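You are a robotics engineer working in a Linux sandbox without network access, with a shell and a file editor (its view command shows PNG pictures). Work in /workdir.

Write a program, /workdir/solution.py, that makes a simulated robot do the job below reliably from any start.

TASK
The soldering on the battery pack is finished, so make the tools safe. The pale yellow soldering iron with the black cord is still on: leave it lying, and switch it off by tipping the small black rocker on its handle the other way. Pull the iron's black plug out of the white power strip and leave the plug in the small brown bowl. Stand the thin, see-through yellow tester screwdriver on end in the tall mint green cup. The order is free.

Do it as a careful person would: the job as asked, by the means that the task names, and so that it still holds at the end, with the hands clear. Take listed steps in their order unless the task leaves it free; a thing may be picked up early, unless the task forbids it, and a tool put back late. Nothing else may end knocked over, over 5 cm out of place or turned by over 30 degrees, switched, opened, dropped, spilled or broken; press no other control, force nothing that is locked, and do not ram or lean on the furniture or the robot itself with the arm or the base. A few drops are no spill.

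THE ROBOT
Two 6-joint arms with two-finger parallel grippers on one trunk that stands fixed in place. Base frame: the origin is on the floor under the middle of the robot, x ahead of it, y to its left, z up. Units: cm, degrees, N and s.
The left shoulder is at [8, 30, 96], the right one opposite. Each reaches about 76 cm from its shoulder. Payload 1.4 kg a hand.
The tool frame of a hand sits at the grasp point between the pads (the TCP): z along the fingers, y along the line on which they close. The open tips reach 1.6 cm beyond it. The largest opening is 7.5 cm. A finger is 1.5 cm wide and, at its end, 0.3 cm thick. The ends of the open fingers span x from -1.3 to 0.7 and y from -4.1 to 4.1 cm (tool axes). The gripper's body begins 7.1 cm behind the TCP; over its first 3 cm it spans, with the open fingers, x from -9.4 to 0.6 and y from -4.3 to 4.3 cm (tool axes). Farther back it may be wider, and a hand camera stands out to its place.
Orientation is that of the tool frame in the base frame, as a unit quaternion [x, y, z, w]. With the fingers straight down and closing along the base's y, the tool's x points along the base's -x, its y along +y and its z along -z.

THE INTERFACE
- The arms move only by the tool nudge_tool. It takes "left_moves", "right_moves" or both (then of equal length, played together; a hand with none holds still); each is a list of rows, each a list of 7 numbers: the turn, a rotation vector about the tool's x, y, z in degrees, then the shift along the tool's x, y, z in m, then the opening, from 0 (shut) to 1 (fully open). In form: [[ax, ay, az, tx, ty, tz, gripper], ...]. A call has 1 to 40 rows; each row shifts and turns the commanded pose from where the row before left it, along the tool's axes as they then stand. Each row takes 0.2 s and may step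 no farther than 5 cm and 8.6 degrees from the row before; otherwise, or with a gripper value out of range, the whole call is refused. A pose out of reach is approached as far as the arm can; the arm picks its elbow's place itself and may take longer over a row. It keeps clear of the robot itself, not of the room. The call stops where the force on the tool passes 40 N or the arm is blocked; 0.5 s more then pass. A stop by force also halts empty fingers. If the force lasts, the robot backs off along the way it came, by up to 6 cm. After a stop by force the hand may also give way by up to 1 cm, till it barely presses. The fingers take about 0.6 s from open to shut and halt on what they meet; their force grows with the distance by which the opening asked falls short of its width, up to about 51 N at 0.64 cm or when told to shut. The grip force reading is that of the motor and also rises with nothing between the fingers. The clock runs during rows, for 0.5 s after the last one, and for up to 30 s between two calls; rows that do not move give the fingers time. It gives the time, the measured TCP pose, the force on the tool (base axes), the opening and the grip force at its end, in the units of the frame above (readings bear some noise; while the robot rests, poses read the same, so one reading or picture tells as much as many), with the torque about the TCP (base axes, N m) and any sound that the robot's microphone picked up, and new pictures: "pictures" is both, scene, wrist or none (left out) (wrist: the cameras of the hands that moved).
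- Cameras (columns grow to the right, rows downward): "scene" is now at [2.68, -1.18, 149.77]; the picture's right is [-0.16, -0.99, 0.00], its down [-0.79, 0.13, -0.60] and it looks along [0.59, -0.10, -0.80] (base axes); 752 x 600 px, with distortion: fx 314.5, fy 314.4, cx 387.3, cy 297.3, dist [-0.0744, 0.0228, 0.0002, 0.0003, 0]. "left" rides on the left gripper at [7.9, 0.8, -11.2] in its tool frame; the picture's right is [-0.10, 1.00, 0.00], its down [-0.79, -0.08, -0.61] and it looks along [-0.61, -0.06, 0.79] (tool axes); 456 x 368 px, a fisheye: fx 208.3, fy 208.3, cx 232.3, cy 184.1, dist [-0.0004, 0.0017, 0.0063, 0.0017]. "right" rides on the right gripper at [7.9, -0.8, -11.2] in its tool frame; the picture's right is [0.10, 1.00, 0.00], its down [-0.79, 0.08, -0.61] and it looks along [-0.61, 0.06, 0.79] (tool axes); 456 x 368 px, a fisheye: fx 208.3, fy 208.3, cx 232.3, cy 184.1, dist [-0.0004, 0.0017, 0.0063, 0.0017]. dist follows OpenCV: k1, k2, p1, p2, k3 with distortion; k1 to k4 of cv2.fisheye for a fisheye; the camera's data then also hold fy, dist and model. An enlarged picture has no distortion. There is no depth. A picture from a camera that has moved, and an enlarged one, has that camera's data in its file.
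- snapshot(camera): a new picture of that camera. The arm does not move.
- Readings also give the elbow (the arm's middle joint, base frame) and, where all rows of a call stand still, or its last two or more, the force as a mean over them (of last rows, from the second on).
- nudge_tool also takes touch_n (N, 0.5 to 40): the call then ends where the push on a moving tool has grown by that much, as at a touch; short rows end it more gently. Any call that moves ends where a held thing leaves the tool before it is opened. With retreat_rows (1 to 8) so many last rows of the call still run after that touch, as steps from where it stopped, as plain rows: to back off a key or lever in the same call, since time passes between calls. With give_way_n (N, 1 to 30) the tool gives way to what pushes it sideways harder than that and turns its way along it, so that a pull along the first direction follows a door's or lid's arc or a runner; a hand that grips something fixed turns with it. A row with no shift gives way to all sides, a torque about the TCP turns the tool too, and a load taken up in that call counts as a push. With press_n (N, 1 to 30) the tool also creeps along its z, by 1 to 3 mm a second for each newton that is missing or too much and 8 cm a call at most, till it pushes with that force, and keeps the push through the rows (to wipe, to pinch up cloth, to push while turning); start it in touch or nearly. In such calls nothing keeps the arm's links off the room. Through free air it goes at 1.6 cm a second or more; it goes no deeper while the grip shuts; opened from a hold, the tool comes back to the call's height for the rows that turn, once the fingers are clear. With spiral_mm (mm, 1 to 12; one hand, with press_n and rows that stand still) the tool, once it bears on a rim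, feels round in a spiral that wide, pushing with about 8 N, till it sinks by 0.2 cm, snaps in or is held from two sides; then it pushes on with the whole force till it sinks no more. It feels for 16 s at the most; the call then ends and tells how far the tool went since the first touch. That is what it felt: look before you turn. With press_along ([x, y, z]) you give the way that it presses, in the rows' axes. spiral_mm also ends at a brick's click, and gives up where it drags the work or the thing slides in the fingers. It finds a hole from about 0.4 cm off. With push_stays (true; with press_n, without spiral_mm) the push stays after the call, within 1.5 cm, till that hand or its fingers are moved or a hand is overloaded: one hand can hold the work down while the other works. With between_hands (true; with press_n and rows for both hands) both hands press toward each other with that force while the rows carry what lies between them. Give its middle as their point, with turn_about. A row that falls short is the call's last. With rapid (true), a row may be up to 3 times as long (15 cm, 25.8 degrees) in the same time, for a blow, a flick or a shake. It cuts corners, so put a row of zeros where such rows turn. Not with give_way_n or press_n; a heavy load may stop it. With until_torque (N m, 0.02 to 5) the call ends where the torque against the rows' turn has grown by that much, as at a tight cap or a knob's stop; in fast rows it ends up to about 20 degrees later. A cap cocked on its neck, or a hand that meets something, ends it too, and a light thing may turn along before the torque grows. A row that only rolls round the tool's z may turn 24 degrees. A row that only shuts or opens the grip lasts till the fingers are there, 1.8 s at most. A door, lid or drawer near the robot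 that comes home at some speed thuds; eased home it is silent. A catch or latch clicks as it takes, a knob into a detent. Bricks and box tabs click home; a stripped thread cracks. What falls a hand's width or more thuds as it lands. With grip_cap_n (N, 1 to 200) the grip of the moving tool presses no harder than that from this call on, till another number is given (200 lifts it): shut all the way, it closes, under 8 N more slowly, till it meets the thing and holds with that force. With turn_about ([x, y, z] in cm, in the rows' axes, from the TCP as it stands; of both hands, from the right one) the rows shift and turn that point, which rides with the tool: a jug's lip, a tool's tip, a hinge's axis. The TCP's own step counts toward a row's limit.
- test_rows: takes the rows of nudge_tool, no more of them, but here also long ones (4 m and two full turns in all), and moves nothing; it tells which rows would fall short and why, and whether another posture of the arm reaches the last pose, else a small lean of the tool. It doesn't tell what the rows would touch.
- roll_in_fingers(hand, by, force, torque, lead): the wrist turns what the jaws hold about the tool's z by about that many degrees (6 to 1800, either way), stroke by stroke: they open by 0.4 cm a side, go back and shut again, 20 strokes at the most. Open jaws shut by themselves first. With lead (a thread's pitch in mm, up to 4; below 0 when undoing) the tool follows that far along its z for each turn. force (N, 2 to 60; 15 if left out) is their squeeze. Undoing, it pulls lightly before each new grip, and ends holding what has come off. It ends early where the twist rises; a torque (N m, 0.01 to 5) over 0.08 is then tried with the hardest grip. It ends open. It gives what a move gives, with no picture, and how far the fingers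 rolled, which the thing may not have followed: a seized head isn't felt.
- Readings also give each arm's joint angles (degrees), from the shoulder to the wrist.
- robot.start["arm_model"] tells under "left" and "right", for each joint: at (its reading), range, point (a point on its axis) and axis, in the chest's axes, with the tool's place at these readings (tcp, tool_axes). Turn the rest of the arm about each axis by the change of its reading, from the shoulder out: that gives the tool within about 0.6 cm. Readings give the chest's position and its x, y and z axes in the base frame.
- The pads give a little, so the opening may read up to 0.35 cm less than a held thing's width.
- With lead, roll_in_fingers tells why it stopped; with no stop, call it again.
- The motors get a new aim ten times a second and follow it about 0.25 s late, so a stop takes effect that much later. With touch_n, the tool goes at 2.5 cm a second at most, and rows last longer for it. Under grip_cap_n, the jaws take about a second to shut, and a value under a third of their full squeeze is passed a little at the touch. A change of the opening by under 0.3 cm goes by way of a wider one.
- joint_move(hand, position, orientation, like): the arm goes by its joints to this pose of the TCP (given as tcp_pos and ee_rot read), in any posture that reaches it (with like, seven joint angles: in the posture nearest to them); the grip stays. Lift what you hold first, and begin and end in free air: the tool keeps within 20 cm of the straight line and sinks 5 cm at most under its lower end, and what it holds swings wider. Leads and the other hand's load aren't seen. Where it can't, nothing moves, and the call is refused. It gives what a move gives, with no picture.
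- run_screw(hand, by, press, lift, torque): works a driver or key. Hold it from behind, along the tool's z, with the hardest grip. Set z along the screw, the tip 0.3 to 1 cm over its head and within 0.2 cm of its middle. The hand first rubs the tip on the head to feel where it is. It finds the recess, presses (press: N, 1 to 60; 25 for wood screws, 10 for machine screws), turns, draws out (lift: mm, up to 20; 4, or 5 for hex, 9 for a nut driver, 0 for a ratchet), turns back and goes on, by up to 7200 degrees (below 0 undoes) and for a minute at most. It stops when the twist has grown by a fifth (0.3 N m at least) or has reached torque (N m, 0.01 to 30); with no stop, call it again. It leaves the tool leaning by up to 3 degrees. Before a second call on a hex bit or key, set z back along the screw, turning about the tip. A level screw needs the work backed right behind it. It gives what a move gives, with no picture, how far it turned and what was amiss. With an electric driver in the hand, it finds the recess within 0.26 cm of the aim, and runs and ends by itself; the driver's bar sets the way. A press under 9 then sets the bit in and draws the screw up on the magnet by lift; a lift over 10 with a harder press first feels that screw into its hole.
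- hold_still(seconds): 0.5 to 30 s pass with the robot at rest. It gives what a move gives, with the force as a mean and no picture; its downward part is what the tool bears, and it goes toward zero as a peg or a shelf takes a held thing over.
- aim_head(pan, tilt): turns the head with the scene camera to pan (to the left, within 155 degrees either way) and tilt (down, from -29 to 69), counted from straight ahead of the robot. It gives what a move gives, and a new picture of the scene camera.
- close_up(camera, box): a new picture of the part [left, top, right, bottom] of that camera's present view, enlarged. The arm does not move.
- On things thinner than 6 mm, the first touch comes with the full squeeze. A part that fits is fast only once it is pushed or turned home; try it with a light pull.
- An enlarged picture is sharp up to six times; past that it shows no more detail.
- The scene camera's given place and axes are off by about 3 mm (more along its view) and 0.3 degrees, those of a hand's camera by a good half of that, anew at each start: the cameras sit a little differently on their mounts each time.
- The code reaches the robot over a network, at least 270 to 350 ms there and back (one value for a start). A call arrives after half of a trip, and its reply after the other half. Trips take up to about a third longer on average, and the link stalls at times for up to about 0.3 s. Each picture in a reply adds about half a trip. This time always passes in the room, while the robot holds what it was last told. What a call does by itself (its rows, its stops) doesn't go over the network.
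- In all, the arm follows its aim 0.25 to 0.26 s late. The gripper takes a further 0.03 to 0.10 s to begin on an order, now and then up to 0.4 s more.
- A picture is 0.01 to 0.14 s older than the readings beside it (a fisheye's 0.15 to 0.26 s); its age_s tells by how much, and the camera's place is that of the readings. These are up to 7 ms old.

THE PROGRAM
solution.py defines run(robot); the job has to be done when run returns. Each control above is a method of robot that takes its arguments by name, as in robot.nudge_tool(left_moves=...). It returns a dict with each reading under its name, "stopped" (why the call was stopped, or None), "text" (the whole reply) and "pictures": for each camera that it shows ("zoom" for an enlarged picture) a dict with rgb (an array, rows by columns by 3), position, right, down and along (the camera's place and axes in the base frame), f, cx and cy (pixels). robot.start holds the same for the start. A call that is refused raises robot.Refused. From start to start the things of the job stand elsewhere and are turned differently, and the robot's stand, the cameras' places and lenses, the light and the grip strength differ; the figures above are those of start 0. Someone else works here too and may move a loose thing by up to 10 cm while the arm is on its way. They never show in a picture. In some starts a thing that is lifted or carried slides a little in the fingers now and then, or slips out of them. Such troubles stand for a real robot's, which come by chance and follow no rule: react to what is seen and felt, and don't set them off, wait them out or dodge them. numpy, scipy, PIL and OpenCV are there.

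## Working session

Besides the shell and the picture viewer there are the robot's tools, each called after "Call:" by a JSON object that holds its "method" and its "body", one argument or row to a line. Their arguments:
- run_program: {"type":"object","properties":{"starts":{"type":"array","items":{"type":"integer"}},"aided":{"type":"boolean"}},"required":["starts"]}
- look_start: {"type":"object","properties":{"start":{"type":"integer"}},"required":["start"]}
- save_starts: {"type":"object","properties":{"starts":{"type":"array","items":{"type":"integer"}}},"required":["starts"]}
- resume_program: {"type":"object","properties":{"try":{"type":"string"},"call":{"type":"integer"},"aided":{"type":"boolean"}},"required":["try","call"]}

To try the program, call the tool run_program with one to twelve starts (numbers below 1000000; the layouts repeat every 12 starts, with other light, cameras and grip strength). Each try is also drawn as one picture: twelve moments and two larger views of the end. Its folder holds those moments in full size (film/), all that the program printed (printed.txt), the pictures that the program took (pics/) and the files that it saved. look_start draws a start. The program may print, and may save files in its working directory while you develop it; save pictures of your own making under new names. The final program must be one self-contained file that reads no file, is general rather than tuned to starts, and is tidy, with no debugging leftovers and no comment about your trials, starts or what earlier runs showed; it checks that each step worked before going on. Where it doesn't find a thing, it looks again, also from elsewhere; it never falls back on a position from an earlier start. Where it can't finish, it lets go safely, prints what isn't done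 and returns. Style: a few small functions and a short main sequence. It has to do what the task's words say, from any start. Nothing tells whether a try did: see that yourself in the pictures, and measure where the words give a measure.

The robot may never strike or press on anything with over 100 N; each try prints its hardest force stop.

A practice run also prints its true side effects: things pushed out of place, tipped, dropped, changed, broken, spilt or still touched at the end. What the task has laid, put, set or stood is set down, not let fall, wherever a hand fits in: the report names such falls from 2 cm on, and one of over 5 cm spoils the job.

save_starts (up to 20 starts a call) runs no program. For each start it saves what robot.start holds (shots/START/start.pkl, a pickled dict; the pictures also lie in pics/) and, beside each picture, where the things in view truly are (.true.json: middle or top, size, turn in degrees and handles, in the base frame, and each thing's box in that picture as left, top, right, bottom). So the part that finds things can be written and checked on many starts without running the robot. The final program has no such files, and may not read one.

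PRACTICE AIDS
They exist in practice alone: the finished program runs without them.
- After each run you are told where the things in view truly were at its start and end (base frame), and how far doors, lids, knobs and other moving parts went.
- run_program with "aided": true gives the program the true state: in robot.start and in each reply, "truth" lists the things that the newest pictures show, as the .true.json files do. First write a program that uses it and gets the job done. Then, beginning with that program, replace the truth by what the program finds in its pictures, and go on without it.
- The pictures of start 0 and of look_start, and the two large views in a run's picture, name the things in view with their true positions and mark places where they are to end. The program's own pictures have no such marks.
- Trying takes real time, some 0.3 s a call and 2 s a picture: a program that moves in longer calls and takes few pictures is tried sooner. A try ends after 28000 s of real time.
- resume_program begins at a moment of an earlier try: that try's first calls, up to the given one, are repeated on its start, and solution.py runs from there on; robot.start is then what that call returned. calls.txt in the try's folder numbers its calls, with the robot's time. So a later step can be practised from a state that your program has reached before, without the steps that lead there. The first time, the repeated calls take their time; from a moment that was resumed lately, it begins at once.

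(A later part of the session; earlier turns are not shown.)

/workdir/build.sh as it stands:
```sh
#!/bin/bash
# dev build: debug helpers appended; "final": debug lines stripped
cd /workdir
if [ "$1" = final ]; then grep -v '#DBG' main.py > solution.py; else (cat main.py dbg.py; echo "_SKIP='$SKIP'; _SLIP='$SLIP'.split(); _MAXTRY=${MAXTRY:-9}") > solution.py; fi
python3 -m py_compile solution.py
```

```bash
cd /workdir && sed -n 430,900p main.py
```

```text
        pos, rot, left = pos - self.shift_error, self.turn_error.inv() * rot, np.linspace(1, keep, len(pos))[:, None]
        pos = pos + left * np.clip(self.aim[0] - pos[0], [-2, -2, -1.3], 2.5)
        rot = Rotation.from_rotvec(left * (self.aim[1] * rot[0].inv()).as_rotvec()) * rot
        turns = np.degrees((rot[:-1].inv() * rot[1:]).magnitude())
        way = np.r_[0, np.cumsum(np.maximum(np.linalg.norm(np.diff(pos, axis=0), axis=1), turns / 1.8))]
        ease = (1 - np.cos(np.linspace(0, np.pi, int(1.6 * way[-1] / pace) + 3))) / 2
        stops = np.minimum(np.searchsorted(way, ease * way[-1]), len(way) - 1)
        pos, rot = pos[stops], rot[stops]
        self.aim, self.parked = (pos[-1], rot[-1]), False
        free = self.send(np.c_[(rot[:-1].inv() * rot[1:]).as_rotvec(degrees=True), rot[:-1].inv().apply(np.diff(pos, axis=0)) / 100])
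        if self.held and (self.width < 0.05 or "left the tool" in self.reply["text"]):
            self.held = None
            raise Setback("it slipped out of the fingers")
        return free

    def line(self, pos, rot=None, pace=1.5, keep=1):
        part = np.linspace(0, 1, 300)[:, None]
        change = np.zeros(3) if rot is None else (self.rot.inv() * rot).as_rotvec()
        return self.follow(self.pos + part * (pos - self.pos), self.rot * Rotation.from_rotvec(part * change), pace, keep)

    def descend(self, pos, rot, heights, within):
        """Come down on a pose by way of these heights, and make up for what the soft joints leave short."""
        for i, height in enumerate([*heights, *heights[-1:] * 4]):
            goal = pos + min(height, max(self.pos[2] - pos[2], 0)) * UP
            if i >= len(heights) and np.linalg.norm(self.pos - goal) < within:
                return
            need(self.line(goal, rot), "the hand was stopped")

    def swing(self, goal):
        """Go to these joint angles, with the shoulder raised on the way as far as is needed to pass."""
        start, part, paths = self.angles, np.linspace(0, 1, 400), []
        held = [self.held.foot - self.held.axis * d for d in np.arange(0, self.held.length, 2)] if self.held else []
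        for rise in (0, 4, 8, 12, 17, 23, 30):
            angles = start + (goal - start) * np.interp(part, [rise / 200, 1 - rise / 200], [0, 1])[:, None]
            angles[:, 1] -= np.interp(part, [0, 0.25, 0.75, 1], [0, rise, rise, 0])
            pos, rot = self.poses(angles)
            gap = self.gap(np.array([*fingers(self.width), *BODY, *held]), pos, rot, self.bench.tallest)
            wanted = np.minimum(np.minimum(gap[0] + apart(pos, pos[0]), gap[-1] + apart(pos, pos[-1])), 3.5)
            paths.append((min((gap - wanted).min(), -0.4) - rise / 1000, rise, pos, rot))
        score, rise, pos, rot = max(paths, key=lambda path: path[0])
        dbg("swing", start, goal, rise, score)  #DBG
        need(self.follow(pos, rot, 2.6 if self.held else 3.8, keep=0), "the arm was stopped on its way")

    def travel(self, pos, rot):
        goal = self.joints(pos, rot)[0][0]
        if self.parked:
            self.swing(np.r_[goal[0], FOLDED, goal[5]])
        self.swing(goal)

    def park(self):
        """Rise, fold the arm and turn it out of the head camera's view."""
        if not self.parked:
            if self.pos[2] < BENCH + 12:
                self.line(self.pos + (BENCH + 13 - self.pos[2]) * UP, keep=0)
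            if self.angles[1] > 15:
                self.swing(np.r_[self.angles[0], FOLDED, self.angles[5]])
            self.swing(np.r_[45 if self.side == "left" else -70, FOLDED, 0])
            self.parked = True

    def grip(self, width):
        self.held, self.opening = None, width / 7.5
        self.send(np.zeros((5, 6)))

    def take(self, rod, least, most):
        """Shut the fingers on a thing of about this width."""
        self.grip(0)
        dbgpic(self, [130, 70, 330, 230])  #DBG
        need(least < self.width < most, "the fingers missed it")
        self.held, self.taken = rod, (self.pos, self.rot)

    def put_back(self):
        """Set what is held down where it was taken from."""
        pos, rot = self.taken
        self.travel(pos + 8 * UP, rot)
        self.descend(pos, rot, [3, 0.5], 0.5)
        self.grip(self.width + 1.5)

    def look(self):
        """A picture from the hand, with its true place; the readings' error is measured by it."""
        pic = self.robot.close_up(camera=self.side, box=[100, 0, 360, 208])["pictures"]["zoom"]
        tcp = self.pos - self.shift_error
        for guess in (self.error, *(np.r_[0, 0, 0, pitch * np.array(pic["right"])] for pitch in (0, 3, -3, 6, -6))):
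            found = self.bench.locate(pic, tcp, guess)
            if found is not None:
                self.error = found
                break
        dbg("look", self.side, found is not None, self.error, "tcp", tcp)  #DBG
        return moved(pic, tcp, self.error)


def fingers(opening):
    return FINGERS + np.sign(FINGERS) * [0, opening / 2, 0]


class Workplace:
    def __init__(self, robot):
        self.bench, self.refusal = Bench(robot), robot.Refused
        self.arms = [Arm(robot, side, self.bench) for side in ("right", "left")]

    def find(self, finder, name):
        """Look for a thing with the head, turning it to the sides if need be."""
        for pan in (-12, 15, -40):
            if pan != self.bench.pan:
                self.bench.survey(pan)
            found = finder(self.bench.pics, self.bench.area)
            dbg("FOUND", name, found)  #DBG
            if found is not None:
                return found
        raise Setback(f"the {name} is not to be seen")

    def survey(self):
        for arm in self.arms * 2:
            self.attempt(arm.park)
        self.bench.survey(-12)

    def carrier(self):
        return next((arm for arm in self.arms if arm.held), None)

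    def attempt(self, action, *arguments):
        """The action's result, or None after a setback; fingers that have lost their hold are opened."""
        try:
            return action(*arguments)
        except (Setback, self.refusal) as setback:
            print(f"{action.__name__}: {setback}")
            dbg("SETBACK", action.__name__, setback)  #DBG
            for arm in self.arms:
                if not (arm.held or arm.parked):
                    arm.grip(min(arm.width + 1.5, 7.5))
        return None


def best(arm, pos, rot, lift, opening, cost):
    """The safest of these hand poses, their cost counted in."""
    safety = arm.rate(pos, rot, lift, opening)
    i = np.argmax(safety - cost - 5 * (safety < 0.3))
    dbg("best", arm.side, pos[i], heading(rot[i].apply(UP)), np.degrees(np.arccos(np.clip(-rot[i].apply(UP)[2], -1, 1))), arm.joints(pos[i], rot[i])[0][0], safety[i], cost[i])  #DBG
    need(safety[i] > 0, "there is no safe way for the hand")
    return pos[i], rot[i]


def pointing(headings, tilts):
    """Hand orientations: the fingers lean from straight down by the tilt, toward the heading."""
    return turn("ZY", np.c_[headings, 180 - tilts])


def recheck(arm, finder, near):
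    """Look at a thing again from close by, as it may have been moved in the meantime."""
    area = sheet(near, 20)
    found = finder([arm.look()], area)
    found = finder([arm.bench.look_at(near)], area) if found is None else found
    dbg("RECHECK", found)  #DBG
    return need(found, "it is no longer where it was")


def standing(rod, centre, leans):
    """Hand poses that put a rod's foot on a vessel's floor, off the middle by more the more it leans."""
    spin, lean, toward = choices(range(0, 360, 10), leans, range(0, 360, 30))
    tipped = turn("ZYZ", np.c_[toward, lean, -toward])
    rot = tipped * turn("z", spin[:, None]) * Rotation.align_vectors([-UP], [rod.axis])[0]
    foot = centre + 0.5 * UP - tipped.apply(UP) * [3.8, 3.8, 0]
    return foot - rot.apply(rod.foot), rot, lean


def put_in(arm, vessel, centre, options, observe):
    """Carry the held thing over a vessel, plan anew while either of them has shifted, and set it down."""
    for _ in range(5):
        pos, rot, cost = options(arm, arm.held, centre)
        pos, rot = best(arm, pos, rot, vessel.hover, arm.width + 1.5, cost + (arm.rot.inv() * rot).magnitude() / 10)
        over = level(centre - rot.apply(arm.held.foot), pos[2] + vessel.hover)
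        arm.travel(over, rot)
        seen = recheck(arm, partial(find_vessel, vessel), centre)
        if apart(seen, centre) > 1:
            centre = arm.bench.vessels[vessel] = seen
        planned, arm.held = arm.held, observe(arm)
        dbg("held", planned, arm.held)  #DBG
        if apart(over + rot.apply(arm.held.foot), centre) < 1.2 and np.linalg.norm(arm.held.foot - planned.foot) < 1.5:
            pos = pos + rot.apply(planned.foot - arm.held.foot)
            arm.descend(over + rot.apply(planned.foot - arm.held.foot), rot, [0], 0.6)
            arm.descend(pos, rot, [3.5, 1.2, 0], 0.4)
            dbgpic(arm, [130, 70, 330, 230])  #DBG
            return
    raise Setback("it does not come to rest over its place")


# ---------------------------------------------------------------- the iron

def iron_is_off(place):
    return read_rocker(place.bench.pics, place.find(find_rocker, "iron"))[1]


def switch_off(place):
    arm, rocker = place.arms[0], place.find(find_rocker, "iron")
    side, twist, tilt = choices((-90, 90), range(-30, 31, 10), (0, 10, 20))
    rot = pointing(heading(rocker.axis) + side + twist, tilt)
    mark = read_rocker(place.bench.pics, rocker)[0]
    pos, rot = best(arm, mark - rot.apply(1.6 * UP), rot, 7, 0, abs(twist) / 40 + tilt / 20)
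    arm.grip(0)
    arm.travel(pos + 7 * UP, rot)
    need(apart(recheck(arm, find_rocker, rocker.pos).pos, rocker.pos) < 2, "the iron was moved")
    arm.descend(pos, rot, [2.5], 0.5)
    pics = [arm.look()]
    rocker = need(find_rocker(pics, sheet(mark, 12)), "the rocker is hidden")
    pos = read_rocker(pics, rocker)[0] - rot.apply(1.6 * UP)
    arm.descend(pos, rot, [1.2, 0.6], 0.12)
    for _ in range(6):
        need(arm.line(level(pos, max(arm.pos[2] - 0.45, pos[2] - 0.8)), pace=0.4), "the hand was stopped")
        if "click" in arm.reply["text"]:
            break
    dbgpic(arm, [180, 110, 280, 190])  #DBG


# ---------------------------------------------------------------- the plug

def plug_is_in_bowl(place):
    return plug_in_bowl(place.bench.pics, place.find(partial(find_vessel, BOWL), "bowl"))


def pull_plug(place):
    arm, plug = place.arms[0], place.find(find_plug, "plug")
    bearing, tilt = choices(range(-90, 91, 3), range(20, 66, 2))
    askew = abs((bearing - heading(plug.axis) + 45) % 90 - 45)

    def plan():
        rot = pointing(bearing, tilt)
        tips = plug.pos + turn("z", bearing[:, None]).apply([0.45, 0, 0.1])
        return best(arm, tips - rot.apply([0.55, 0, 1.6]), rot, 9, 5, askew / 20 + tilt / 200)

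    arm.grip(5)
    pos, rot = plan()
    arm.travel(pos + 8 * UP, rot)
    arm.look()
    arm.descend(*plan(), [5], 0.6)
    arm.look()
    pos, rot = plan()
    arm.descend(pos, rot, [2.5, 1, 0], 0.3)
    arm.take(Rod(rot.inv().apply(plug.pos - 1.4 * UP - arm.pos), rot.inv().apply(-UP), PLUG), 1.2, 3)
    arm.line(arm.pos + 9 * UP, pace=0.8, keep=0)
    need(arm.pos[2] > pos[2] + 3, "the plug did not come out")
    arm.held = feel_plug(arm)
    return arm


def feel_plug(arm):
    """The held plug; if the fingers have closed further, it has slid down and hangs by its cord."""
    return arm.held if arm.width > 1.2 else Rod(7 * arm.held.axis, arm.held.axis, 7)


def bowl_options(arm, rod, bowl):
    """A plug that is held upright and firmly is set down leaning, so that it lies down when let go."""
    pos, rot, lean = standing(rod, bowl, (0, 15, 25, 35, 45))
    lean_cost = 2 * (lean < 20) - lean / 40 if rod.length == PLUG else abs(lean - 10) / 15
    return pos, rot, lean_cost + np.abs(rot.apply([0, 1, 0])[:, 2]) / 2


def unplug(place):
    bowl = place.find(partial(find_vessel, BOWL), "bowl")
    arm = place.carrier() or pull_plug(place)
    dbgslip(place, arm, bowl, "plug")  #DBG
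    put_in(arm, BOWL, bowl, bowl_options, feel_plug)
    arm.grip(max(arm.width, 2) + 1.4)
    dbgpic(arm, [130, 70, 330, 230])  #DBG


# ---------------------------------------------------------------- the tester

def tester_is_in_cup(place):
    return tester_in_cup(place.bench.pics, place.find(partial(find_vessel, CUP), "cup"))


def cup_options(arm, rod, cup):
    """The tester goes in upright, with the hand beside the head camera's line of sight."""
    pos, rot, lean = standing(rod, cup, (0, 8, 16, 24))
    aside = (pos + rot.apply(WRIST) - cup) @ turn("z", heading(cup)).apply([0, np.sign(arm.base[1]), 0])
    return pos, rot, lean / 30 + np.clip(9 - aside, 0, 9) / 4


def grasps(arm, tester, cup):
    """Ways to take the lying tester near one end, each rated by that grasp and by the way into the cup."""
    twist, bank = choices(range(-30, 31, 10), range(-18, 19, 6))
    for end, facing, tilt in product((1, -1), (0, 180), range(-10, 41, 5)):
        axis = end * tester.axis
        rot = turn("ZXY", np.c_[heading(axis) + twist, bank, np.full(len(bank), 180 - tilt)]) * turn("z", facing)
        depth = 1.6 + 0.55 * (abs(np.sin(np.radians(tilt))) - 1) / np.cos(np.radians(tilt))
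        pos = tester.pos - (TESTER / 2 - OVERHANG) * axis - rot.apply(depth * UP)
        score = arm.rate(pos, rot, 7, 3.2) - abs(twist) / 40 - abs(bank) / 30
        if score.max() > -0.5:
            way = turn("yz", [tilt - 180, facing]).apply([1, 0, 0])
            rod = Rod(depth * UP + (TESTER - OVERHANG) * way, way, TESTER)
            into, turned, cost = cup_options(arm, rod, cup)
            total = min(score.max(), np.max(arm.rate(into, turned, CUP.hover, 3.2) - cost))
            total -= 0.5 * (end < 0) + 0.3 * (facing != 0) + 0.3 * (arm.side == "left")
            yield total, arm, pos[score.argmax()], rot[score.argmax()], rod


def take_tester(place, cup):
    tester = place.find(find_tester, "tester")
    ways = [way for arm in place.arms for way in grasps(arm, tester, cup)]
    _, arm, pos, rot, rod = need(max(ways, key=lambda way: way[0], default=None), "there is no safe way to take the tester")
    dbg("grasp", _, arm.side, pos, rod)  #DBG
    arm.grip(3.2)
    arm.travel(pos + 7 * UP, rot)
    need(apart(recheck(arm, find_tester, tester.pos).pos, tester.pos) < 2, "the tester was moved")
    arm.descend(pos, rot, [3], 0.5)
    arm.look()
    arm.descend(pos, rot, [1.5, 0.6, 0], 0.2)
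    arm.take(rod, 0.15, 1.9)
    arm.line(arm.pos + 7 * UP, keep=0)
    return arm


def see_tester(arm):
    """The held tester as the head camera sees it: it may have turned or slid between the pads."""
    foot, axis = arm.pos + arm.rot.apply(arm.held.foot), arm.rot.apply(arm.held.axis)
    pivot = foot - (TESTER - OVERHANG) * axis
    grid = sheet(pivot + 10 * axis, 11, [axis, np.cross(axis, arm.rot.apply([0, 1, 0]))])
    image = flatten([arm.bench.look_at(foot)], grid)
    dbgimg("held", image)  #DBG
    for blob in blobs(morph(coloured(image, DULL_YELLOW), cv2.MORPH_CLOSE, 0.8), 3, 25):
        middle, along, length, width = extent(grid[blob])
        along = along * np.sign(along @ axis)
        dbg("held?", middle, along, length, width, np.linalg.norm(np.cross(middle - pivot, along)))  #DBG
        if length > 5 and width < 2.2 and np.linalg.norm(np.cross(middle - pivot, along)) < 2.5:
            above = (middle - pivot) @ along
            reach = np.clip(above + length / 2 + (BLADE if arm.width > 0.9 else CAP), TESTER - OVERHANG - 0.5, TESTER - 1)
            dbg("FOOT", middle + (reach - above) * along, above + length / 2 + BLADE)  #DBG
            return Rod(arm.rot.inv().apply(middle + (reach - above) * along - arm.pos), arm.rot.inv().apply(along), TESTER)
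    print("The arm hides the held tester; going by the grasp.")
    return arm.held


def stow_tester(place):
    cup = place.find(partial(find_vessel, CUP), "cup")
    arm = place.carrier() or take_tester(place, cup)
    dbgslip(place, arm, cup, "tester")  #DBG
    put_in(arm, CUP, cup, cup_options, see_tester)
    arm.grip(3.6)
    arm.line(arm.pos - arm.rot.apply(5 * UP) + 2 * UP)
    place.bench.tallest = TESTER


STEPS = [("switching the iron off", switch_off, iron_is_off),
         ("leaving its plug in the bowl", unplug, plug_is_in_bowl),
         ("standing the tester in the cup", stow_tester, tester_is_in_cup)]


def run(robot):
    robot = dbgwrap(robot)  #DBG
    place = Workplace(robot)
    place.survey()
    for _, step, is_done in STEPS:
        if step.__name__ in _SKIP: continue  #DBG
        for attempt in range(5):
            if attempt >= _MAXTRY: break  #DBG
            dbg("==== STEP", step.__name__, attempt)  #DBG
            place.attempt(step, place)
            place.survey()
            if not place.carrier() and place.attempt(is_done, place):
                break
        if place.carrier():
            place.attempt(place.carrier().put_back)
            place.survey()
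    for name, _, is_done in STEPS:
        print("Done:" if place.attempt(is_done, place) else "Not done:", name)
```

```bash
cd /workdir && ./build.sh && tail -1 solution.py && cat lg.sh w.py data.py mont.py
```

```text
_SKIP=''; _SLIP=''.split(); _MAXTRY=9
#!/bin/bash
# lg.sh dir from to
awk "/==== STEP $2/{p=1} /==== STEP ${3:-zzz}/{p=0} p" $1/log.txt | grep -v '^vessel\|strip?\|tester?\|^swing\|iron?\|grain\|pic call' | sed 's/  */ /g; s/\[ /[/g; s/Thing(pos=array//; s/, axis=array//' | cut -c1-140
import sys,glob,json,mont
# montage of hand pictures of a run
D=sys.argv[1]; fs=sorted(glob.glob(D+'/pics/*_zoom.png'))
out=[f for f in fs if json.load(open(f[:-4]+'.json'))['position'][2]<140]
a,b=(int(sys.argv[2]),int(sys.argv[3])) if len(sys.argv)>3 else (0,99)
print(len(out)); mont.mont(out[a:b],'pics/a.png',5,380)
import glob,json,re,numpy as np,cam
def surveys(D):
    """lists of 4 close-ups following each scene picture"""
    out=[]
    for f in sorted(glob.glob(D+'/pics/*_scene.png'))[1:]:
        n=int(f.split('/')[-1][:3])
        try: out.append((n,[cam.load(D+f'/pics/{n+i:03d}_zoom') for i in (1,2,3,4)]))
        except Exception: pass
    return out
def hands(D):
    return [(int(f.split('/')[-1][:3]),cam.load(f)) for f in sorted(glob.glob(D+'/pics/*_zoom.png')) if json.load(open(f[:-4]+'.json'))['position'][2]<140]
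import sys,cv2,numpy as np
def mont(files,out,cols=2,w=752):
    ims=[]
    for f in files:
        im=cv2.imread(f) if isinstance(f,str) else f
        h=int(w*0.8)
        s=min(w/im.shape[1],h/im.shape[0])
        im=cv2.resize(im,None,fx=s,fy=s,interpolation=cv2.INTER_AREA if s<1 else cv2.INTER_CUBIC)
        c=np.zeros((h,w,3),np.uint8); c[:min(h,im.shape[0]),:min(w,im.shape[1])]=im[:h,:w]
        if isinstance(f,str): cv2.putText(c,'/'.join([f.split('/')[1] if '/' in f else '',f.split('/')[-1]]),(4,14),0,0.45,(0,255,255),1)
        ims.append(c)
    while len(ims)%cols: ims.append(np.zeros_like(ims[0]))
    cv2.imwrite(out,np.vstack([np.hstack(ims[i:i+cols]) for i in range(0,len(ims),cols)]))
if __name__=='__main__':
    mont(sys.argv[4:],sys.argv[1],int(sys.argv[2]),int(sys.argv[3]))
```

Call:
{"method": "run_program", "body": {
  "starts": [144,145,146,147,148,149,150,151,152,153,154,155],
  "aided": true
}}

```text
start 144: the program ran to its end; ended at 273 s after 119 calls; force stops 0; side effects: none; picture: runs/015_start144/film.png
truly, at the start (base frame, cm): iron switch middle [35.5, -6.4, 77.3], turned to 12.0 degrees (shut -12.0, open 12.0); iron plug middle [69.5, -40.5, 79.6], turned -90.0 degrees; brown scrap bowl middle [61.3, -20.1, 76.4], turned 178.0 degrees; neon mains tester middle [47.3, 8.1, 75.7], turned -85.0 degrees; mint pen cup middle [54.3, -7.7, 79.6], turned 177.0 degrees; grey power lead middle [40.9, 24.1, 77.9]; red power lead middle [27.5, 16.2, 79.0]; tweezers leg middle [33.7, 28.7, 75.4], turned to -0.0 degrees (shut 0.0, open 5.0); work lamp head middle [56.2, 29.3, 91.9], turned to -0.0 degrees (shut -35.0, open 35.0); steel tweezers middle [33.7, 30.1, 75.4], turned -69.0 degrees; bare battery pack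 middle [34.7, 17.4, 77.3], turned -106.0 degrees; battery case lid middle [45.2, 32.2, 76.5], turned 88.0 degrees; glue gun cord middle [44.8, 35.2, 75.1]; solder spool middle [47.5, 24.0, 76.3], turned -90.0 degrees; grey spare knob middle [41.6, 49.0, 78.5], turned to -0.0 degrees (shut -135.0, open 135.0); direct socket middle [46.4, 48.2, 80.5], turned -88.0 degrees
truly, at the end (base frame, cm): iron switch middle [35.5, -6.5, 77.3], turned to -12.0 degrees (shut -12.0, open 12.0); iron plug middle [62.3, -19.6, 76.7], turned -115.0 degrees; brown scrap bowl middle [61.3, -20.1, 76.4], turned 178.0 degrees; neon mains tester middle [54.0, -8.9, 81.8], turned -78.0 degrees; mint pen cup middle [54.3, -7.8, 79.6], turned 177.0 degrees; black spare knob middle [41.6, 51.6, 78.5], turned to -0.0 degrees (shut -135.0, open 135.0); grey spare knob middle [41.6, 49.0, 78.5], turned to -0.0 degrees (shut -135.0, open 135.0); test bulb middle [52.1, 55.4, 87.6], turned -88.0 degrees; bulb-limited socket middle [46.2, 54.7, 80.5], turned -88.0 degrees; direct socket middle [46.4, 48.2, 80.5], turned -88.0 degrees; mains test box middle [48.4, 52.2, 79.6], turned -88.0 degrees; finished battery pack middle [40.0, -52.0, 78.6], turned -80.0 degrees; finished battery pack middle [43.0, -65.0, 78.6], turned -104.0 degrees; steel tweezers middle [33.7, 30.1, 75.4], turned -69.0 degrees; tweezers leg middle [33.7, 28.7, 75.4], turned to -0.0 degrees (shut 0.0, open 5.0); glue gun plug middle [48.4, 38.7, 75.8], turned -98.0 degrees
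truly, parts that move: iron switch turns from -12 (shut) to 12 (open) degrees: 12 at the start, -12 to 12 on the way, -12 at the end; tweezers leg turns from 0 (shut) to 5 (open) degrees: -0 at the start, -0 to -0 on the way, -0 at the end; work lamp head turns from -35 (shut) to 35 (open) degrees: -0 at the start, -0 to -0 on the way, -0 at the end; grey spare knob turns from -135 (shut) to 135 (open) degrees: -0 at the start, -0 to -0 on the way, -0 at the end; black spare knob turns from -135 (shut) to 135 (open) degrees: -0 at the start, -0 to -0 on the way, -0 at the end; power strip switch turns from -12 (shut) to 12 (open) degrees: 12 at the start, 12 to 12 on the way, 12 at the end; glue gun trigger turns from 0 (shut) to 20 (open) degrees: -0 at the start, -0 to -0 on the way, -0 at the end
Done: switching the iron off
Done: leaving its plug in the bowl
Done: standing the tester in the cup

start 145: the program ran to its end; ended at 217 s after 94 calls; force stops 0; side effects: none; picture: runs/015_start145/film.png
truly, at the start (base frame, cm): iron switch middle [30.5, -6.4, 77.3], turned to 12.0 degrees (shut -12.0, open 12.0); iron plug middle [64.5, -40.5, 79.6], turned -90.0 degrees; brown scrap bowl middle [57.7, -29.6, 76.4], turned -137.0 degrees; neon mains tester middle [41.3, 9.4, 75.7], turned -81.0 degrees; mint pen cup middle [46.7, -10.6, 79.6], turned 135.0 degrees; work lamp head middle [51.2, 29.3, 91.9], turned to -0.0 degrees (shut -35.0, open 35.0); yellow balance wire middle [27.8, 19.0, 79.5]; grey power lead middle [35.9, 24.1, 77.9]; white balance wire middle [27.2, 16.5, 79.7]; steel tweezers middle [28.7, 30.1, 75.4], turned -69.0 degrees; tweezers leg middle [28.7, 28.7, 75.4], turned to -0.0 degrees (shut 0.0,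 open 5.0); solder wire middle [41.3, 24.2, 78.0]; red power lead middle [22.5, 16.2, 79.0]; battery case lid middle [40.2, 32.2, 76.5], turned 88.0 degrees; bare battery pack middle [29.7, 17.4, 77.3], turned -106.0 degrees; pink wire offcut middle [37.1, 25.0, 75.1]
truly, at the end (base frame, cm): iron switch middle [30.4, -6.5, 77.3], turned to -12.0 degrees (shut -12.0, open 12.0); iron plug middle [58.1, -29.5, 76.5], turned -157.0 degrees; brown scrap bowl middle [57.7, -29.6, 76.4], turned -137.0 degrees; neon mains tester middle [46.3, -9.5, 81.8], turned 90.0 degrees; mint pen cup middle [46.7, -10.6, 79.6], turned 135.0 degrees; test bulb middle [47.1, 55.4, 87.6], turned -88.0 degrees; black spare knob middle [36.6, 51.6, 78.5], turned to -0.0 degrees (shut -135.0, open 135.0); grey spare knob middle [36.6, 49.0, 78.5], turned to -0.0 degrees (shut -135.0, open 135.0); bulb-limited socket middle [41.2, 54.7, 80.5], turned -88.0 degrees; direct socket middle [41.4, 48.2, 80.5], turned -88.0 degrees; mains test box middle [43.4, 52.2, 79.6], turned -88.0 degrees; finished battery pack middle [35.0, -52.0, 78.6], turned -80.0 degrees; finished battery pack middle [38.0, -65.0, 78.6], turned -104.0 degrees; 5 volt power module middle [58.5, 54.7, 90.2], turned -90.0 degrees; glue gun plug middle [43.4, 38.7, 75.8], turned -98.0 degrees; glue gun cord middle [39.8, 35.2, 75.1]
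truly, parts that move: iron switch turns from -12 (shut) to 12 (open) degrees: 12 at the start, -12 to 12 on the way, -12 at the end; work lamp head turns from -35 (shut) to 35 (open) degrees: -0 at the start, -0 to -0 on the way, -0 at the end; tweezers leg turns from 0 (shut) to 5 (open) degrees: -0 at the start, -0 to -0 on the way, -0 at the end; black spare knob turns from -135 (shut) to 135 (open) degrees: -0 at the start, -0 to -0 on the way, -0 at the end; grey spare knob turns from -135 (shut) to 135 (open) degrees: -0 at the start, -0 to -0 on the way, -0 at the end; power strip switch turns from -12 (shut) to 12 (open) degrees: 12 at the start, 12 to 12 on the way, 12 at the end; glue gun trigger turns from 0 (shut) to 20 (open) degrees: -0 at the start, -0 to -0 on the way, -0 at the end
Done: switching the iron off
Done: leaving its plug in the bowl
Done: standing the tester in the cup

start 146: the program ran to its end; ended at 213 s after 90 calls; force stops 0; side effects: none; picture: runs/015_start146/film.png
truly, at the start (base frame, cm): iron switch middle [35.5, -6.4, 77.3], turned to 12.0 degrees (shut -12.0, open 12.0); iron plug middle [69.5, -40.5, 79.6], turned -90.0 degrees; brown scrap bowl middle [55.2, -32.5, 76.4], turned 74.0 degrees; neon mains tester middle [46.3, 9.4, 75.7], turned -81.0 degrees; mint pen cup middle [55.0, -11.6, 79.6], turned 162.0 degrees; grey power lead middle [40.9, 24.1, 77.9]; red power lead middle [27.5, 16.2, 79.0]; tweezers leg middle [33.7, 28.7, 75.4], turned to -0.0 degrees (shut 0.0, open 5.0); steel tweezers middle [33.7, 30.1, 75.4], turned -69.0 degrees; work lamp head middle [56.2, 29.3, 91.9], turned to -0.0 degrees (shut -35.0, open 35.0); bare battery pack middle [34.7, 17.4, 77.3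], turned -106.0 degrees; battery case lid middle [45.2, 32.2, 76.5], turned 88.0 degrees; glue gun cord middle [44.8, 35.2, 75.1]; solder spool middle [47.5, 24.0, 76.3], turned -90.0 degrees; soldering iron middle [37.8, -1.7, 76.0], turned -118.0 degrees; grey spare knob middle [41.6, 49.0, 78.5], turned to -0.0 degrees (shut -135.0, open 135.0)
truly, at the end (base frame, cm): iron switch middle [35.4, -6.5, 77.3], turned to -12.0 degrees (shut -12.0, open 12.0); iron plug middle [55.0, -32.7, 76.5], turned -4.0 degrees; brown scrap bowl middle [55.2, -32.5, 76.4], turned 74.0 degrees; neon mains tester middle [55.3, -12.7, 81.9], turned -89.0 degrees; mint pen cup middle [55.0, -11.7, 79.6], turned 162.0 degrees; black spare knob middle [41.6, 51.6, 78.5], turned to -0.0 degrees (shut -135.0, open 135.0); grey spare knob middle [41.6, 49.0, 78.5], turned to -0.0 degrees (shut -135.0, open 135.0); test bulb middle [52.1, 55.4, 87.6], turned -88.0 degrees; bulb-limited socket middle [46.2, 54.7, 80.5], turned -88.0 degrees; direct socket middle [46.4, 48.2, 80.5], turned -88.0 degrees; mains test box middle [48.4, 52.2, 79.6], turned -88.0 degrees; finished battery pack middle [40.0, -52.0, 78.6], turned -80.0 degrees; steel tweezers middle [33.7, 30.1, 75.4], turned -69.0 degrees; finished battery pack middle [43.0, -65.0, 78.6], turned -104.0 degrees; glue gun plug middle [48.4, 38.7, 75.8], turned -98.0 degrees; tweezers leg middle [33.7, 28.7, 75.4], turned to -0.0 degrees (shut 0.0, open 5.0)
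truly, parts that move: iron switch turns from -12 (shut) to 12 (open) degrees: 12 at the start, -12 to 12 on the way, -12 at the end; tweezers leg turns from 0 (shut) to 5 (open) degrees: -0 at the start, -0 to -0 on the way, -0 at the end; work lamp head turns from -35 (shut) to 35 (open) degrees: -0 at the start, -0 to -0 on the way, -0 at the end; grey spare knob turns from -135 (shut) to 135 (open) degrees: -0 at the start, -0 to -0 on the way, -0 at the end; black spare knob turns from -135 (shut) to 135 (open) degrees: -0 at the start, -0 to -0 on the way, -0 at the end; power strip switch turns from -12 (shut) to 12 (open) degrees: 12 at the start, 12 to 12 on the way, 12 at the end; glue gun trigger turns from 0 (shut) to 20 (open) degrees: -0 at the start, -0 to -0 on the way, -0 at the end
Done: switching the iron off
Done: leaving its plug in the bowl
Done: standing the tester in the cup

start 147: the program ran to its end; ended at 345 s after 225 calls; force stops 0; side effects: none; picture: runs/015_start147/film.png
truly, at the start (base frame, cm): iron switch middle [35.5, -6.4, 77.3], turned to 12.0 degrees (shut -12.0, open 12.0); iron plug middle [69.5, -40.5, 79.6], turned -90.0 degrees; brown scrap bowl middle [69.2, -29.9, 76.4], turned -33.0 degrees; neon mains tester middle [46.3, 9.4, 75.7], turned -81.0 degrees; mint pen cup middle [54.5, -17.6, 79.6], turned -63.0 degrees; yellow balance wire middle [32.8, 19.0, 79.5]; white balance wire middle [32.2, 16.5, 79.7]; work lamp head middle [56.2, 29.3, 91.9], turned to -0.0 degrees (shut -35.0, open 35.0); grey power lead middle [40.9, 24.1, 77.9]; tweezers leg middle [33.7, 28.7, 75.4], turned to -0.0 degrees (shut 0.0, open 5.0); steel tweezers middle [33.7, 30.1, 75.4], turned -69.0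 degrees; red power lead middle [27.5, 16.2, 79.0]; bare battery pack middle [34.7, 17.4, 77.3], turned -106.0 degrees; solder wire middle [46.3, 24.2, 78.0]; pink wire offcut middle [42.1, 25.0, 75.1]; battery case lid middle [45.2, 32.2, 76.5], turned 88.0 degrees
truly, at the end (base frame, cm): iron switch middle [35.4, -6.5, 77.3], turned to -12.0 degrees (shut -12.0, open 12.0); iron plug middle [69.5, -40.5, 79.6], turned -90.0 degrees; brown scrap bowl middle [69.2, -29.9, 76.4], turned -33.0 degrees; neon mains tester middle [54.1, -18.7, 81.8], turned -115.0 degrees; mint pen cup middle [54.5, -17.7, 79.6], turned -63.0 degrees; black spare knob middle [41.6, 51.6, 78.5], turned to -0.0 degrees (shut -135.0, open 135.0); grey spare knob middle [41.6, 49.0, 78.5], turned to -0.0 degrees (shut -135.0, open 135.0); test bulb middle [52.1, 55.4, 87.6], turned -88.0 degrees; direct socket middle [46.4, 48.2, 80.5], turned -88.0 degrees; bulb-limited socket middle [46.2, 54.7, 80.5], turned -88.0 degrees; mains test box middle [48.4, 52.2, 79.6], turned -88.0 degrees; steel tweezers middle [33.7, 30.1, 75.4], turned -69.0 degrees; tweezers leg middle [33.7, 28.7, 75.4], turned to -0.0 degrees (shut 0.0, open 5.0); glue gun cord middle [44.8, 35.2, 75.1]; glue gun plug middle [48.4, 38.7, 75.8], turned -98.0 degrees; finished battery pack middle [40.0, -52.0, 78.6], turned -80.0 degrees
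truly, parts that move: iron switch turns from -12 (shut) to 12 (open) degrees: 12 at the start, -12 to 12 on the way, -12 at the end; work lamp head turns from -35 (shut) to 35 (open) degrees: -0 at the start, -0 to -0 on the way, -0 at the end; tweezers leg turns from 0 (shut) to 5 (open) degrees: -0 at the start, -0 to -0 on the way, -0 at the end; black spare knob turns from -135 (shut) to 135 (open) degrees: -0 at the start, -0 to -0 on the way, -0 at the end; grey spare knob turns from -135 (shut) to 135 (open) degrees: -0 at the start, -0 to -0 on the way, -0 at the end; test box switch turns from -12 (shut) to 12 (open) degrees: 12 at the start, 12 to 12 on the way, 12 at the end; glue gun trigger turns from 0 (shut) to 20 (open) degrees: -0 at the start, -0 to -0 on the way, -0 at the end
unplug: the bowl is not to be seen
unplug: the bowl is not to be seen
plug_is_in_bowl: the bowl is not to be seen
unplug: the bowl is not to be seen
plug_is_in_bowl: the bowl is not to be seen
unplug: the bowl is not to be seen
plug_is_in_bowl: the bowl is not to be seen
unplug: the bowl is not to be seen
plug_is_in_bowl: the bowl is not to be seen
Done: switching the iron off
plug_is_in_bowl: the bowl is not to be seen
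Not done: leaving its plug in the bowl
Done: standing the tester in the cup

start 148: the program ran to its end; ended at 224 s after 95 calls; force stops 0; side effects: none; picture: runs/015_start148/film.png
truly, at the start (base frame, cm): iron switch middle [35.5, -1.4, 77.3], turned to 12.0 degrees (shut -12.0, open 12.0); iron plug middle [69.5, -35.5, 79.6], turned -90.0 degrees; brown scrap bowl middle [67.6, -21.4, 76.4], turned 12.0 degrees; neon mains tester middle [46.3, 14.4, 75.7], turned -81.0 degrees; mint pen cup middle [56.2, -2.5, 79.6], turned 158.0 degrees; white balance wire middle [32.2, 21.5, 79.7]; red power lead middle [27.5, 21.2, 79.0]; grey power lead middle [40.9, 29.1, 77.9]; bare battery pack middle [34.7, 22.4, 77.3], turned -106.0 degrees; tweezers leg middle [33.7, 33.7, 75.4], turned to -0.0 degrees (shut 0.0, open 5.0); work lamp head middle [56.2, 34.3, 91.9], turned to -0.0 degrees (shut -35.0, open 35.0); steel tweezers middle [33.7, 35.1, 75.4], turned -69.0 degrees; solder spool middle [47.5, 29.0, 76.3], turned -90.0 degrees; battery case lid middle [45.2, 37.2, 76.5], turned 88.0 degrees; soldering iron middle [37.8, 3.3, 76.0], turned -118.0 degrees; glue gun cord middle [44.8, 40.2, 75.1]
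truly, at the end (base frame, cm): iron switch middle [35.4, -1.5, 77.3], turned to -12.0 degrees (shut -12.0, open 12.0); iron plug middle [67.4, -20.1, 77.0], turned -78.0 degrees; brown scrap bowl middle [67.6, -21.4, 76.4], turned 12.0 degrees; neon mains tester middle [56.2, -3.6, 81.8], turned -109.0 degrees; mint pen cup middle [56.2, -2.6, 79.6], turned 158.0 degrees; grey spare knob middle [41.6, 54.0, 78.5], turned to -0.0 degrees (shut -135.0, open 135.0); black spare knob middle [41.6, 56.6, 78.5], turned to -0.0 degrees (shut -135.0, open 135.0); direct socket middle [46.4, 53.2, 80.5], turned -88.0 degrees; test bulb middle [52.1, 60.4, 87.6], turned -88.0 degrees; bulb-limited socket middle [46.2, 59.7, 80.5], turned -88.0 degrees; steel tweezers middle [33.7, 35.1, 75.4], turned -69.0 degrees; tweezers leg middle [33.7, 33.7, 75.4], turned to -0.0 degrees (shut 0.0, open 5.0); mains test box middle [48.4, 57.2, 79.6], turned -88.0 degrees; glue gun cord middle [44.8, 40.2, 75.1]; glue gun plug middle [48.4, 43.7, 75.8], turned -98.0 degrees; work lamp head middle [56.2, 34.3, 91.9], turned to -0.0 degrees (shut -35.0, open 35.0)
truly, parts that move: iron switch turns from -12 (shut) to 12 (open) degrees: 12 at the start, -12 to 12 on the way, -12 at the end; tweezers leg turns from 0 (shut) to 5 (open) degrees: -0 at the start, -0 to -0 on the way, -0 at the end; work lamp head turns from -35 (shut) to 35 (open) degrees: -0 at the start, -0 to -0 on the way, -0 at the end; grey spare knob turns from -135 (shut) to 135 (open) degrees: -0 at the start, -0 to -0 on the way, -0 at the end; black spare knob turns from -135 (shut) to 135 (open) degrees: -0 at the start, -0 to -0 on the way, -0 at the end; power strip switch turns from -12 (shut) to 12 (open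) degrees: 12 at the start, 12 to 12 on the way, 12 at the end; glue gun trigger turns from 0 (shut) to 20 (open) degrees: -0 at the start, -0 to -0 on the way, -0 at the end
Done: switching the iron off
Done: leaving its plug in the bowl
Done: standing the tester in the cup

start 149: the program ran to its end; ended at 224 s after 102 calls; force stops 0; side effects: none; picture: runs/015_start149/film.png
truly, at the start (base frame, cm): iron switch middle [35.5, -6.4, 77.3], turned to 12.0 degrees (shut -12.0, open 12.0); iron plug middle [69.5, -40.5, 79.6], turned -90.0 degrees; brown scrap bowl middle [56.8, -24.0, 76.4], turned -58.0 degrees; neon mains tester middle [46.3, 9.4, 75.7], turned -81.0 degrees; mint pen cup middle [59.8, -11.5, 79.6], turned 122.0 degrees; yellow balance wire middle [32.8, 19.0, 79.5]; white balance wire middle [32.2, 16.5, 79.7]; red power lead middle [27.5, 16.2, 79.0]; grey power lead middle [40.9, 24.1, 77.9]; work lamp head middle [56.2, 29.3, 91.9], turned to -0.0 degrees (shut -35.0, open 35.0); tweezers leg middle [33.7, 28.7, 75.4], turned to -0.0 degrees (shut 0.0, open 5.0); steel tweezers middle [33.7, 30.1, 75.4], turned -69.0 degrees; bare battery pack middle [34.7, 17.4, 77.3], turned -106.0 degrees; solder wire middle [46.3, 24.2, 78.0]; pink wire offcut middle [42.1, 25.0, 75.1]; battery case lid middle [45.2, 32.2, 76.5], turned 88.0 degrees
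truly, at the end (base frame, cm): iron switch middle [35.4, -6.5, 77.3], turned to -12.0 degrees (shut -12.0, open 12.0); iron plug middle [56.2, -23.8, 76.5], turned 173.0 degrees; brown scrap bowl middle [56.8, -24.0, 76.4], turned -58.0 degrees; neon mains tester middle [59.5, -10.4, 81.8], turned 78.0 degrees; mint pen cup middle [59.8, -11.5, 79.6], turned 122.0 degrees; black spare knob middle [41.6, 51.6, 78.5], turned to -0.0 degrees (shut -135.0, open 135.0); grey spare knob middle [41.6, 49.0, 78.5], turned to -0.0 degrees (shut -135.0, open 135.0); test bulb middle [52.1, 55.4, 87.6], turned -88.0 degrees; bulb-limited socket middle [46.2, 54.7, 80.5], turned -88.0 degrees; direct socket middle [46.4, 48.2, 80.5], turned -88.0 degrees; mains test box middle [48.4, 52.2, 79.6], turned -88.0 degrees; finished battery pack middle [40.0, -52.0, 78.6], turned -80.0 degrees; finished battery pack middle [43.0, -65.0, 78.6], turned -104.0 degrees; steel tweezers middle [33.7, 30.1, 75.4], turned -69.0 degrees; glue gun plug middle [48.4, 38.7, 75.8], turned -98.0 degrees; tweezers leg middle [33.7, 28.7, 75.4], turned to -0.0 degrees (shut 0.0, open 5.0)
truly, parts that move: iron switch turns from -12 (shut) to 12 (open) degrees: 12 at the start, -12 to 12 on the way, -12 at the end; work lamp head turns from -35 (shut) to 35 (open) degrees: -0 at the start, -0 to -0 on the way, -0 at the end; tweezers leg turns from 0 (shut) to 5 (open) degrees: -0 at the start, -0 to -0 on the way, -0 at the end; black spare knob turns from -135 (shut) to 135 (open) degrees: -0 at the start, -0 to -0 on the way, -0 at the end; grey spare knob turns from -135 (shut) to 135 (open) degrees: -0 at the start, -0 to -0 on the way, -0 at the end; power strip switch turns from -12 (shut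) to 12 (open) degrees: 12 at the start, 12 to 12 on the way, 12 at the end; glue gun trigger turns from 0 (shut) to 20 (open) degrees: -0 at the start, -0 to -0 on the way, -0 at the end
Done: switching the iron off
Done: leaving its plug in the bowl
Done: standing the tester in the cup

start 150: the program ran to its end; ended at 242 s after 106 calls; force stops 0; side effects: none; picture: runs/015_start150/film.png
truly, at the start (base frame, cm): iron switch middle [40.5, -11.4, 77.3], turned to 12.0 degrees (shut -12.0, open 12.0); iron plug middle [74.5, -45.5, 79.6], turned -90.0 degrees; brown scrap bowl middle [74.0, -36.5, 76.4], turned 86.0 degrees; neon mains tester middle [53.3, 5.5, 75.7], turned -84.0 degrees; mint pen cup middle [61.6, -22.5, 79.6], turned 85.0 degrees; tweezers leg middle [38.7, 23.7, 75.4], turned to -0.0 degrees (shut 0.0, open 5.0); steel tweezers middle [38.7, 25.1, 75.4], turned -69.0 degrees; red power lead middle [32.5, 11.2, 79.0]; grey power lead middle [45.9, 19.1, 77.9]; bare battery pack middle [39.7, 12.4, 77.3], turned -106.0 degrees; grey spare knob middle [46.6, 44.0, 78.5], turned to -0.0 degrees (shut -135.0, open 135.0); work lamp head middle [61.2, 24.3, 91.9], turned to -0.0 degrees (shut -35.0, open 35.0); soldering iron middle [42.8, -6.7, 76.0], turned -118.0 degrees; direct socket middle [51.4, 43.2, 80.5], turned -88.0 degrees; black spare knob middle [46.6, 46.6, 78.5], turned to -0.0 degrees (shut -135.0, open 135.0); battery case lid middle [50.2, 27.2, 76.5], turned 88.0 degrees
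truly, at the end (base frame, cm): iron switch middle [40.4, -11.5, 77.3], turned to -12.0 degrees (shut -12.0, open 12.0); iron plug middle [74.6, -36.4, 78.2], turned -85.0 degrees; brown scrap bowl middle [74.0, -36.5, 76.4], turned 86.0 degrees; neon mains tester middle [61.1, -23.4, 81.8], turned -126.0 degrees; mint pen cup middle [61.6, -22.5, 79.6], turned 85.0 degrees; black spare knob middle [46.6, 46.6, 78.5], turned to -0.0 degrees (shut -135.0, open 135.0); grey spare knob middle [46.6, 44.0, 78.5], turned to -0.0 degrees (shut -135.0, open 135.0); bulb-limited socket middle [51.2, 49.7, 80.5], turned -88.0 degrees; test bulb middle [57.1, 50.4, 87.6], turned -88.0 degrees; direct socket middle [51.4, 43.2, 80.5], turned -88.0 degrees; finished battery pack middle [45.0, -57.0, 78.6], turned -80.0 degrees; mains test box middle [53.4, 47.2, 79.6], turned -88.0 degrees; red half case middle [45.0, -47.8, 76.0], turned -87.0 degrees; finished battery pack middle [48.0, -70.0, 78.6], turned -104.0 degrees; tweezers leg middle [38.7, 23.7, 75.4], turned to -0.0 degrees (shut 0.0, open 5.0); steel tweezers middle [38.7, 25.1, 75.4], turned -69.0 degrees
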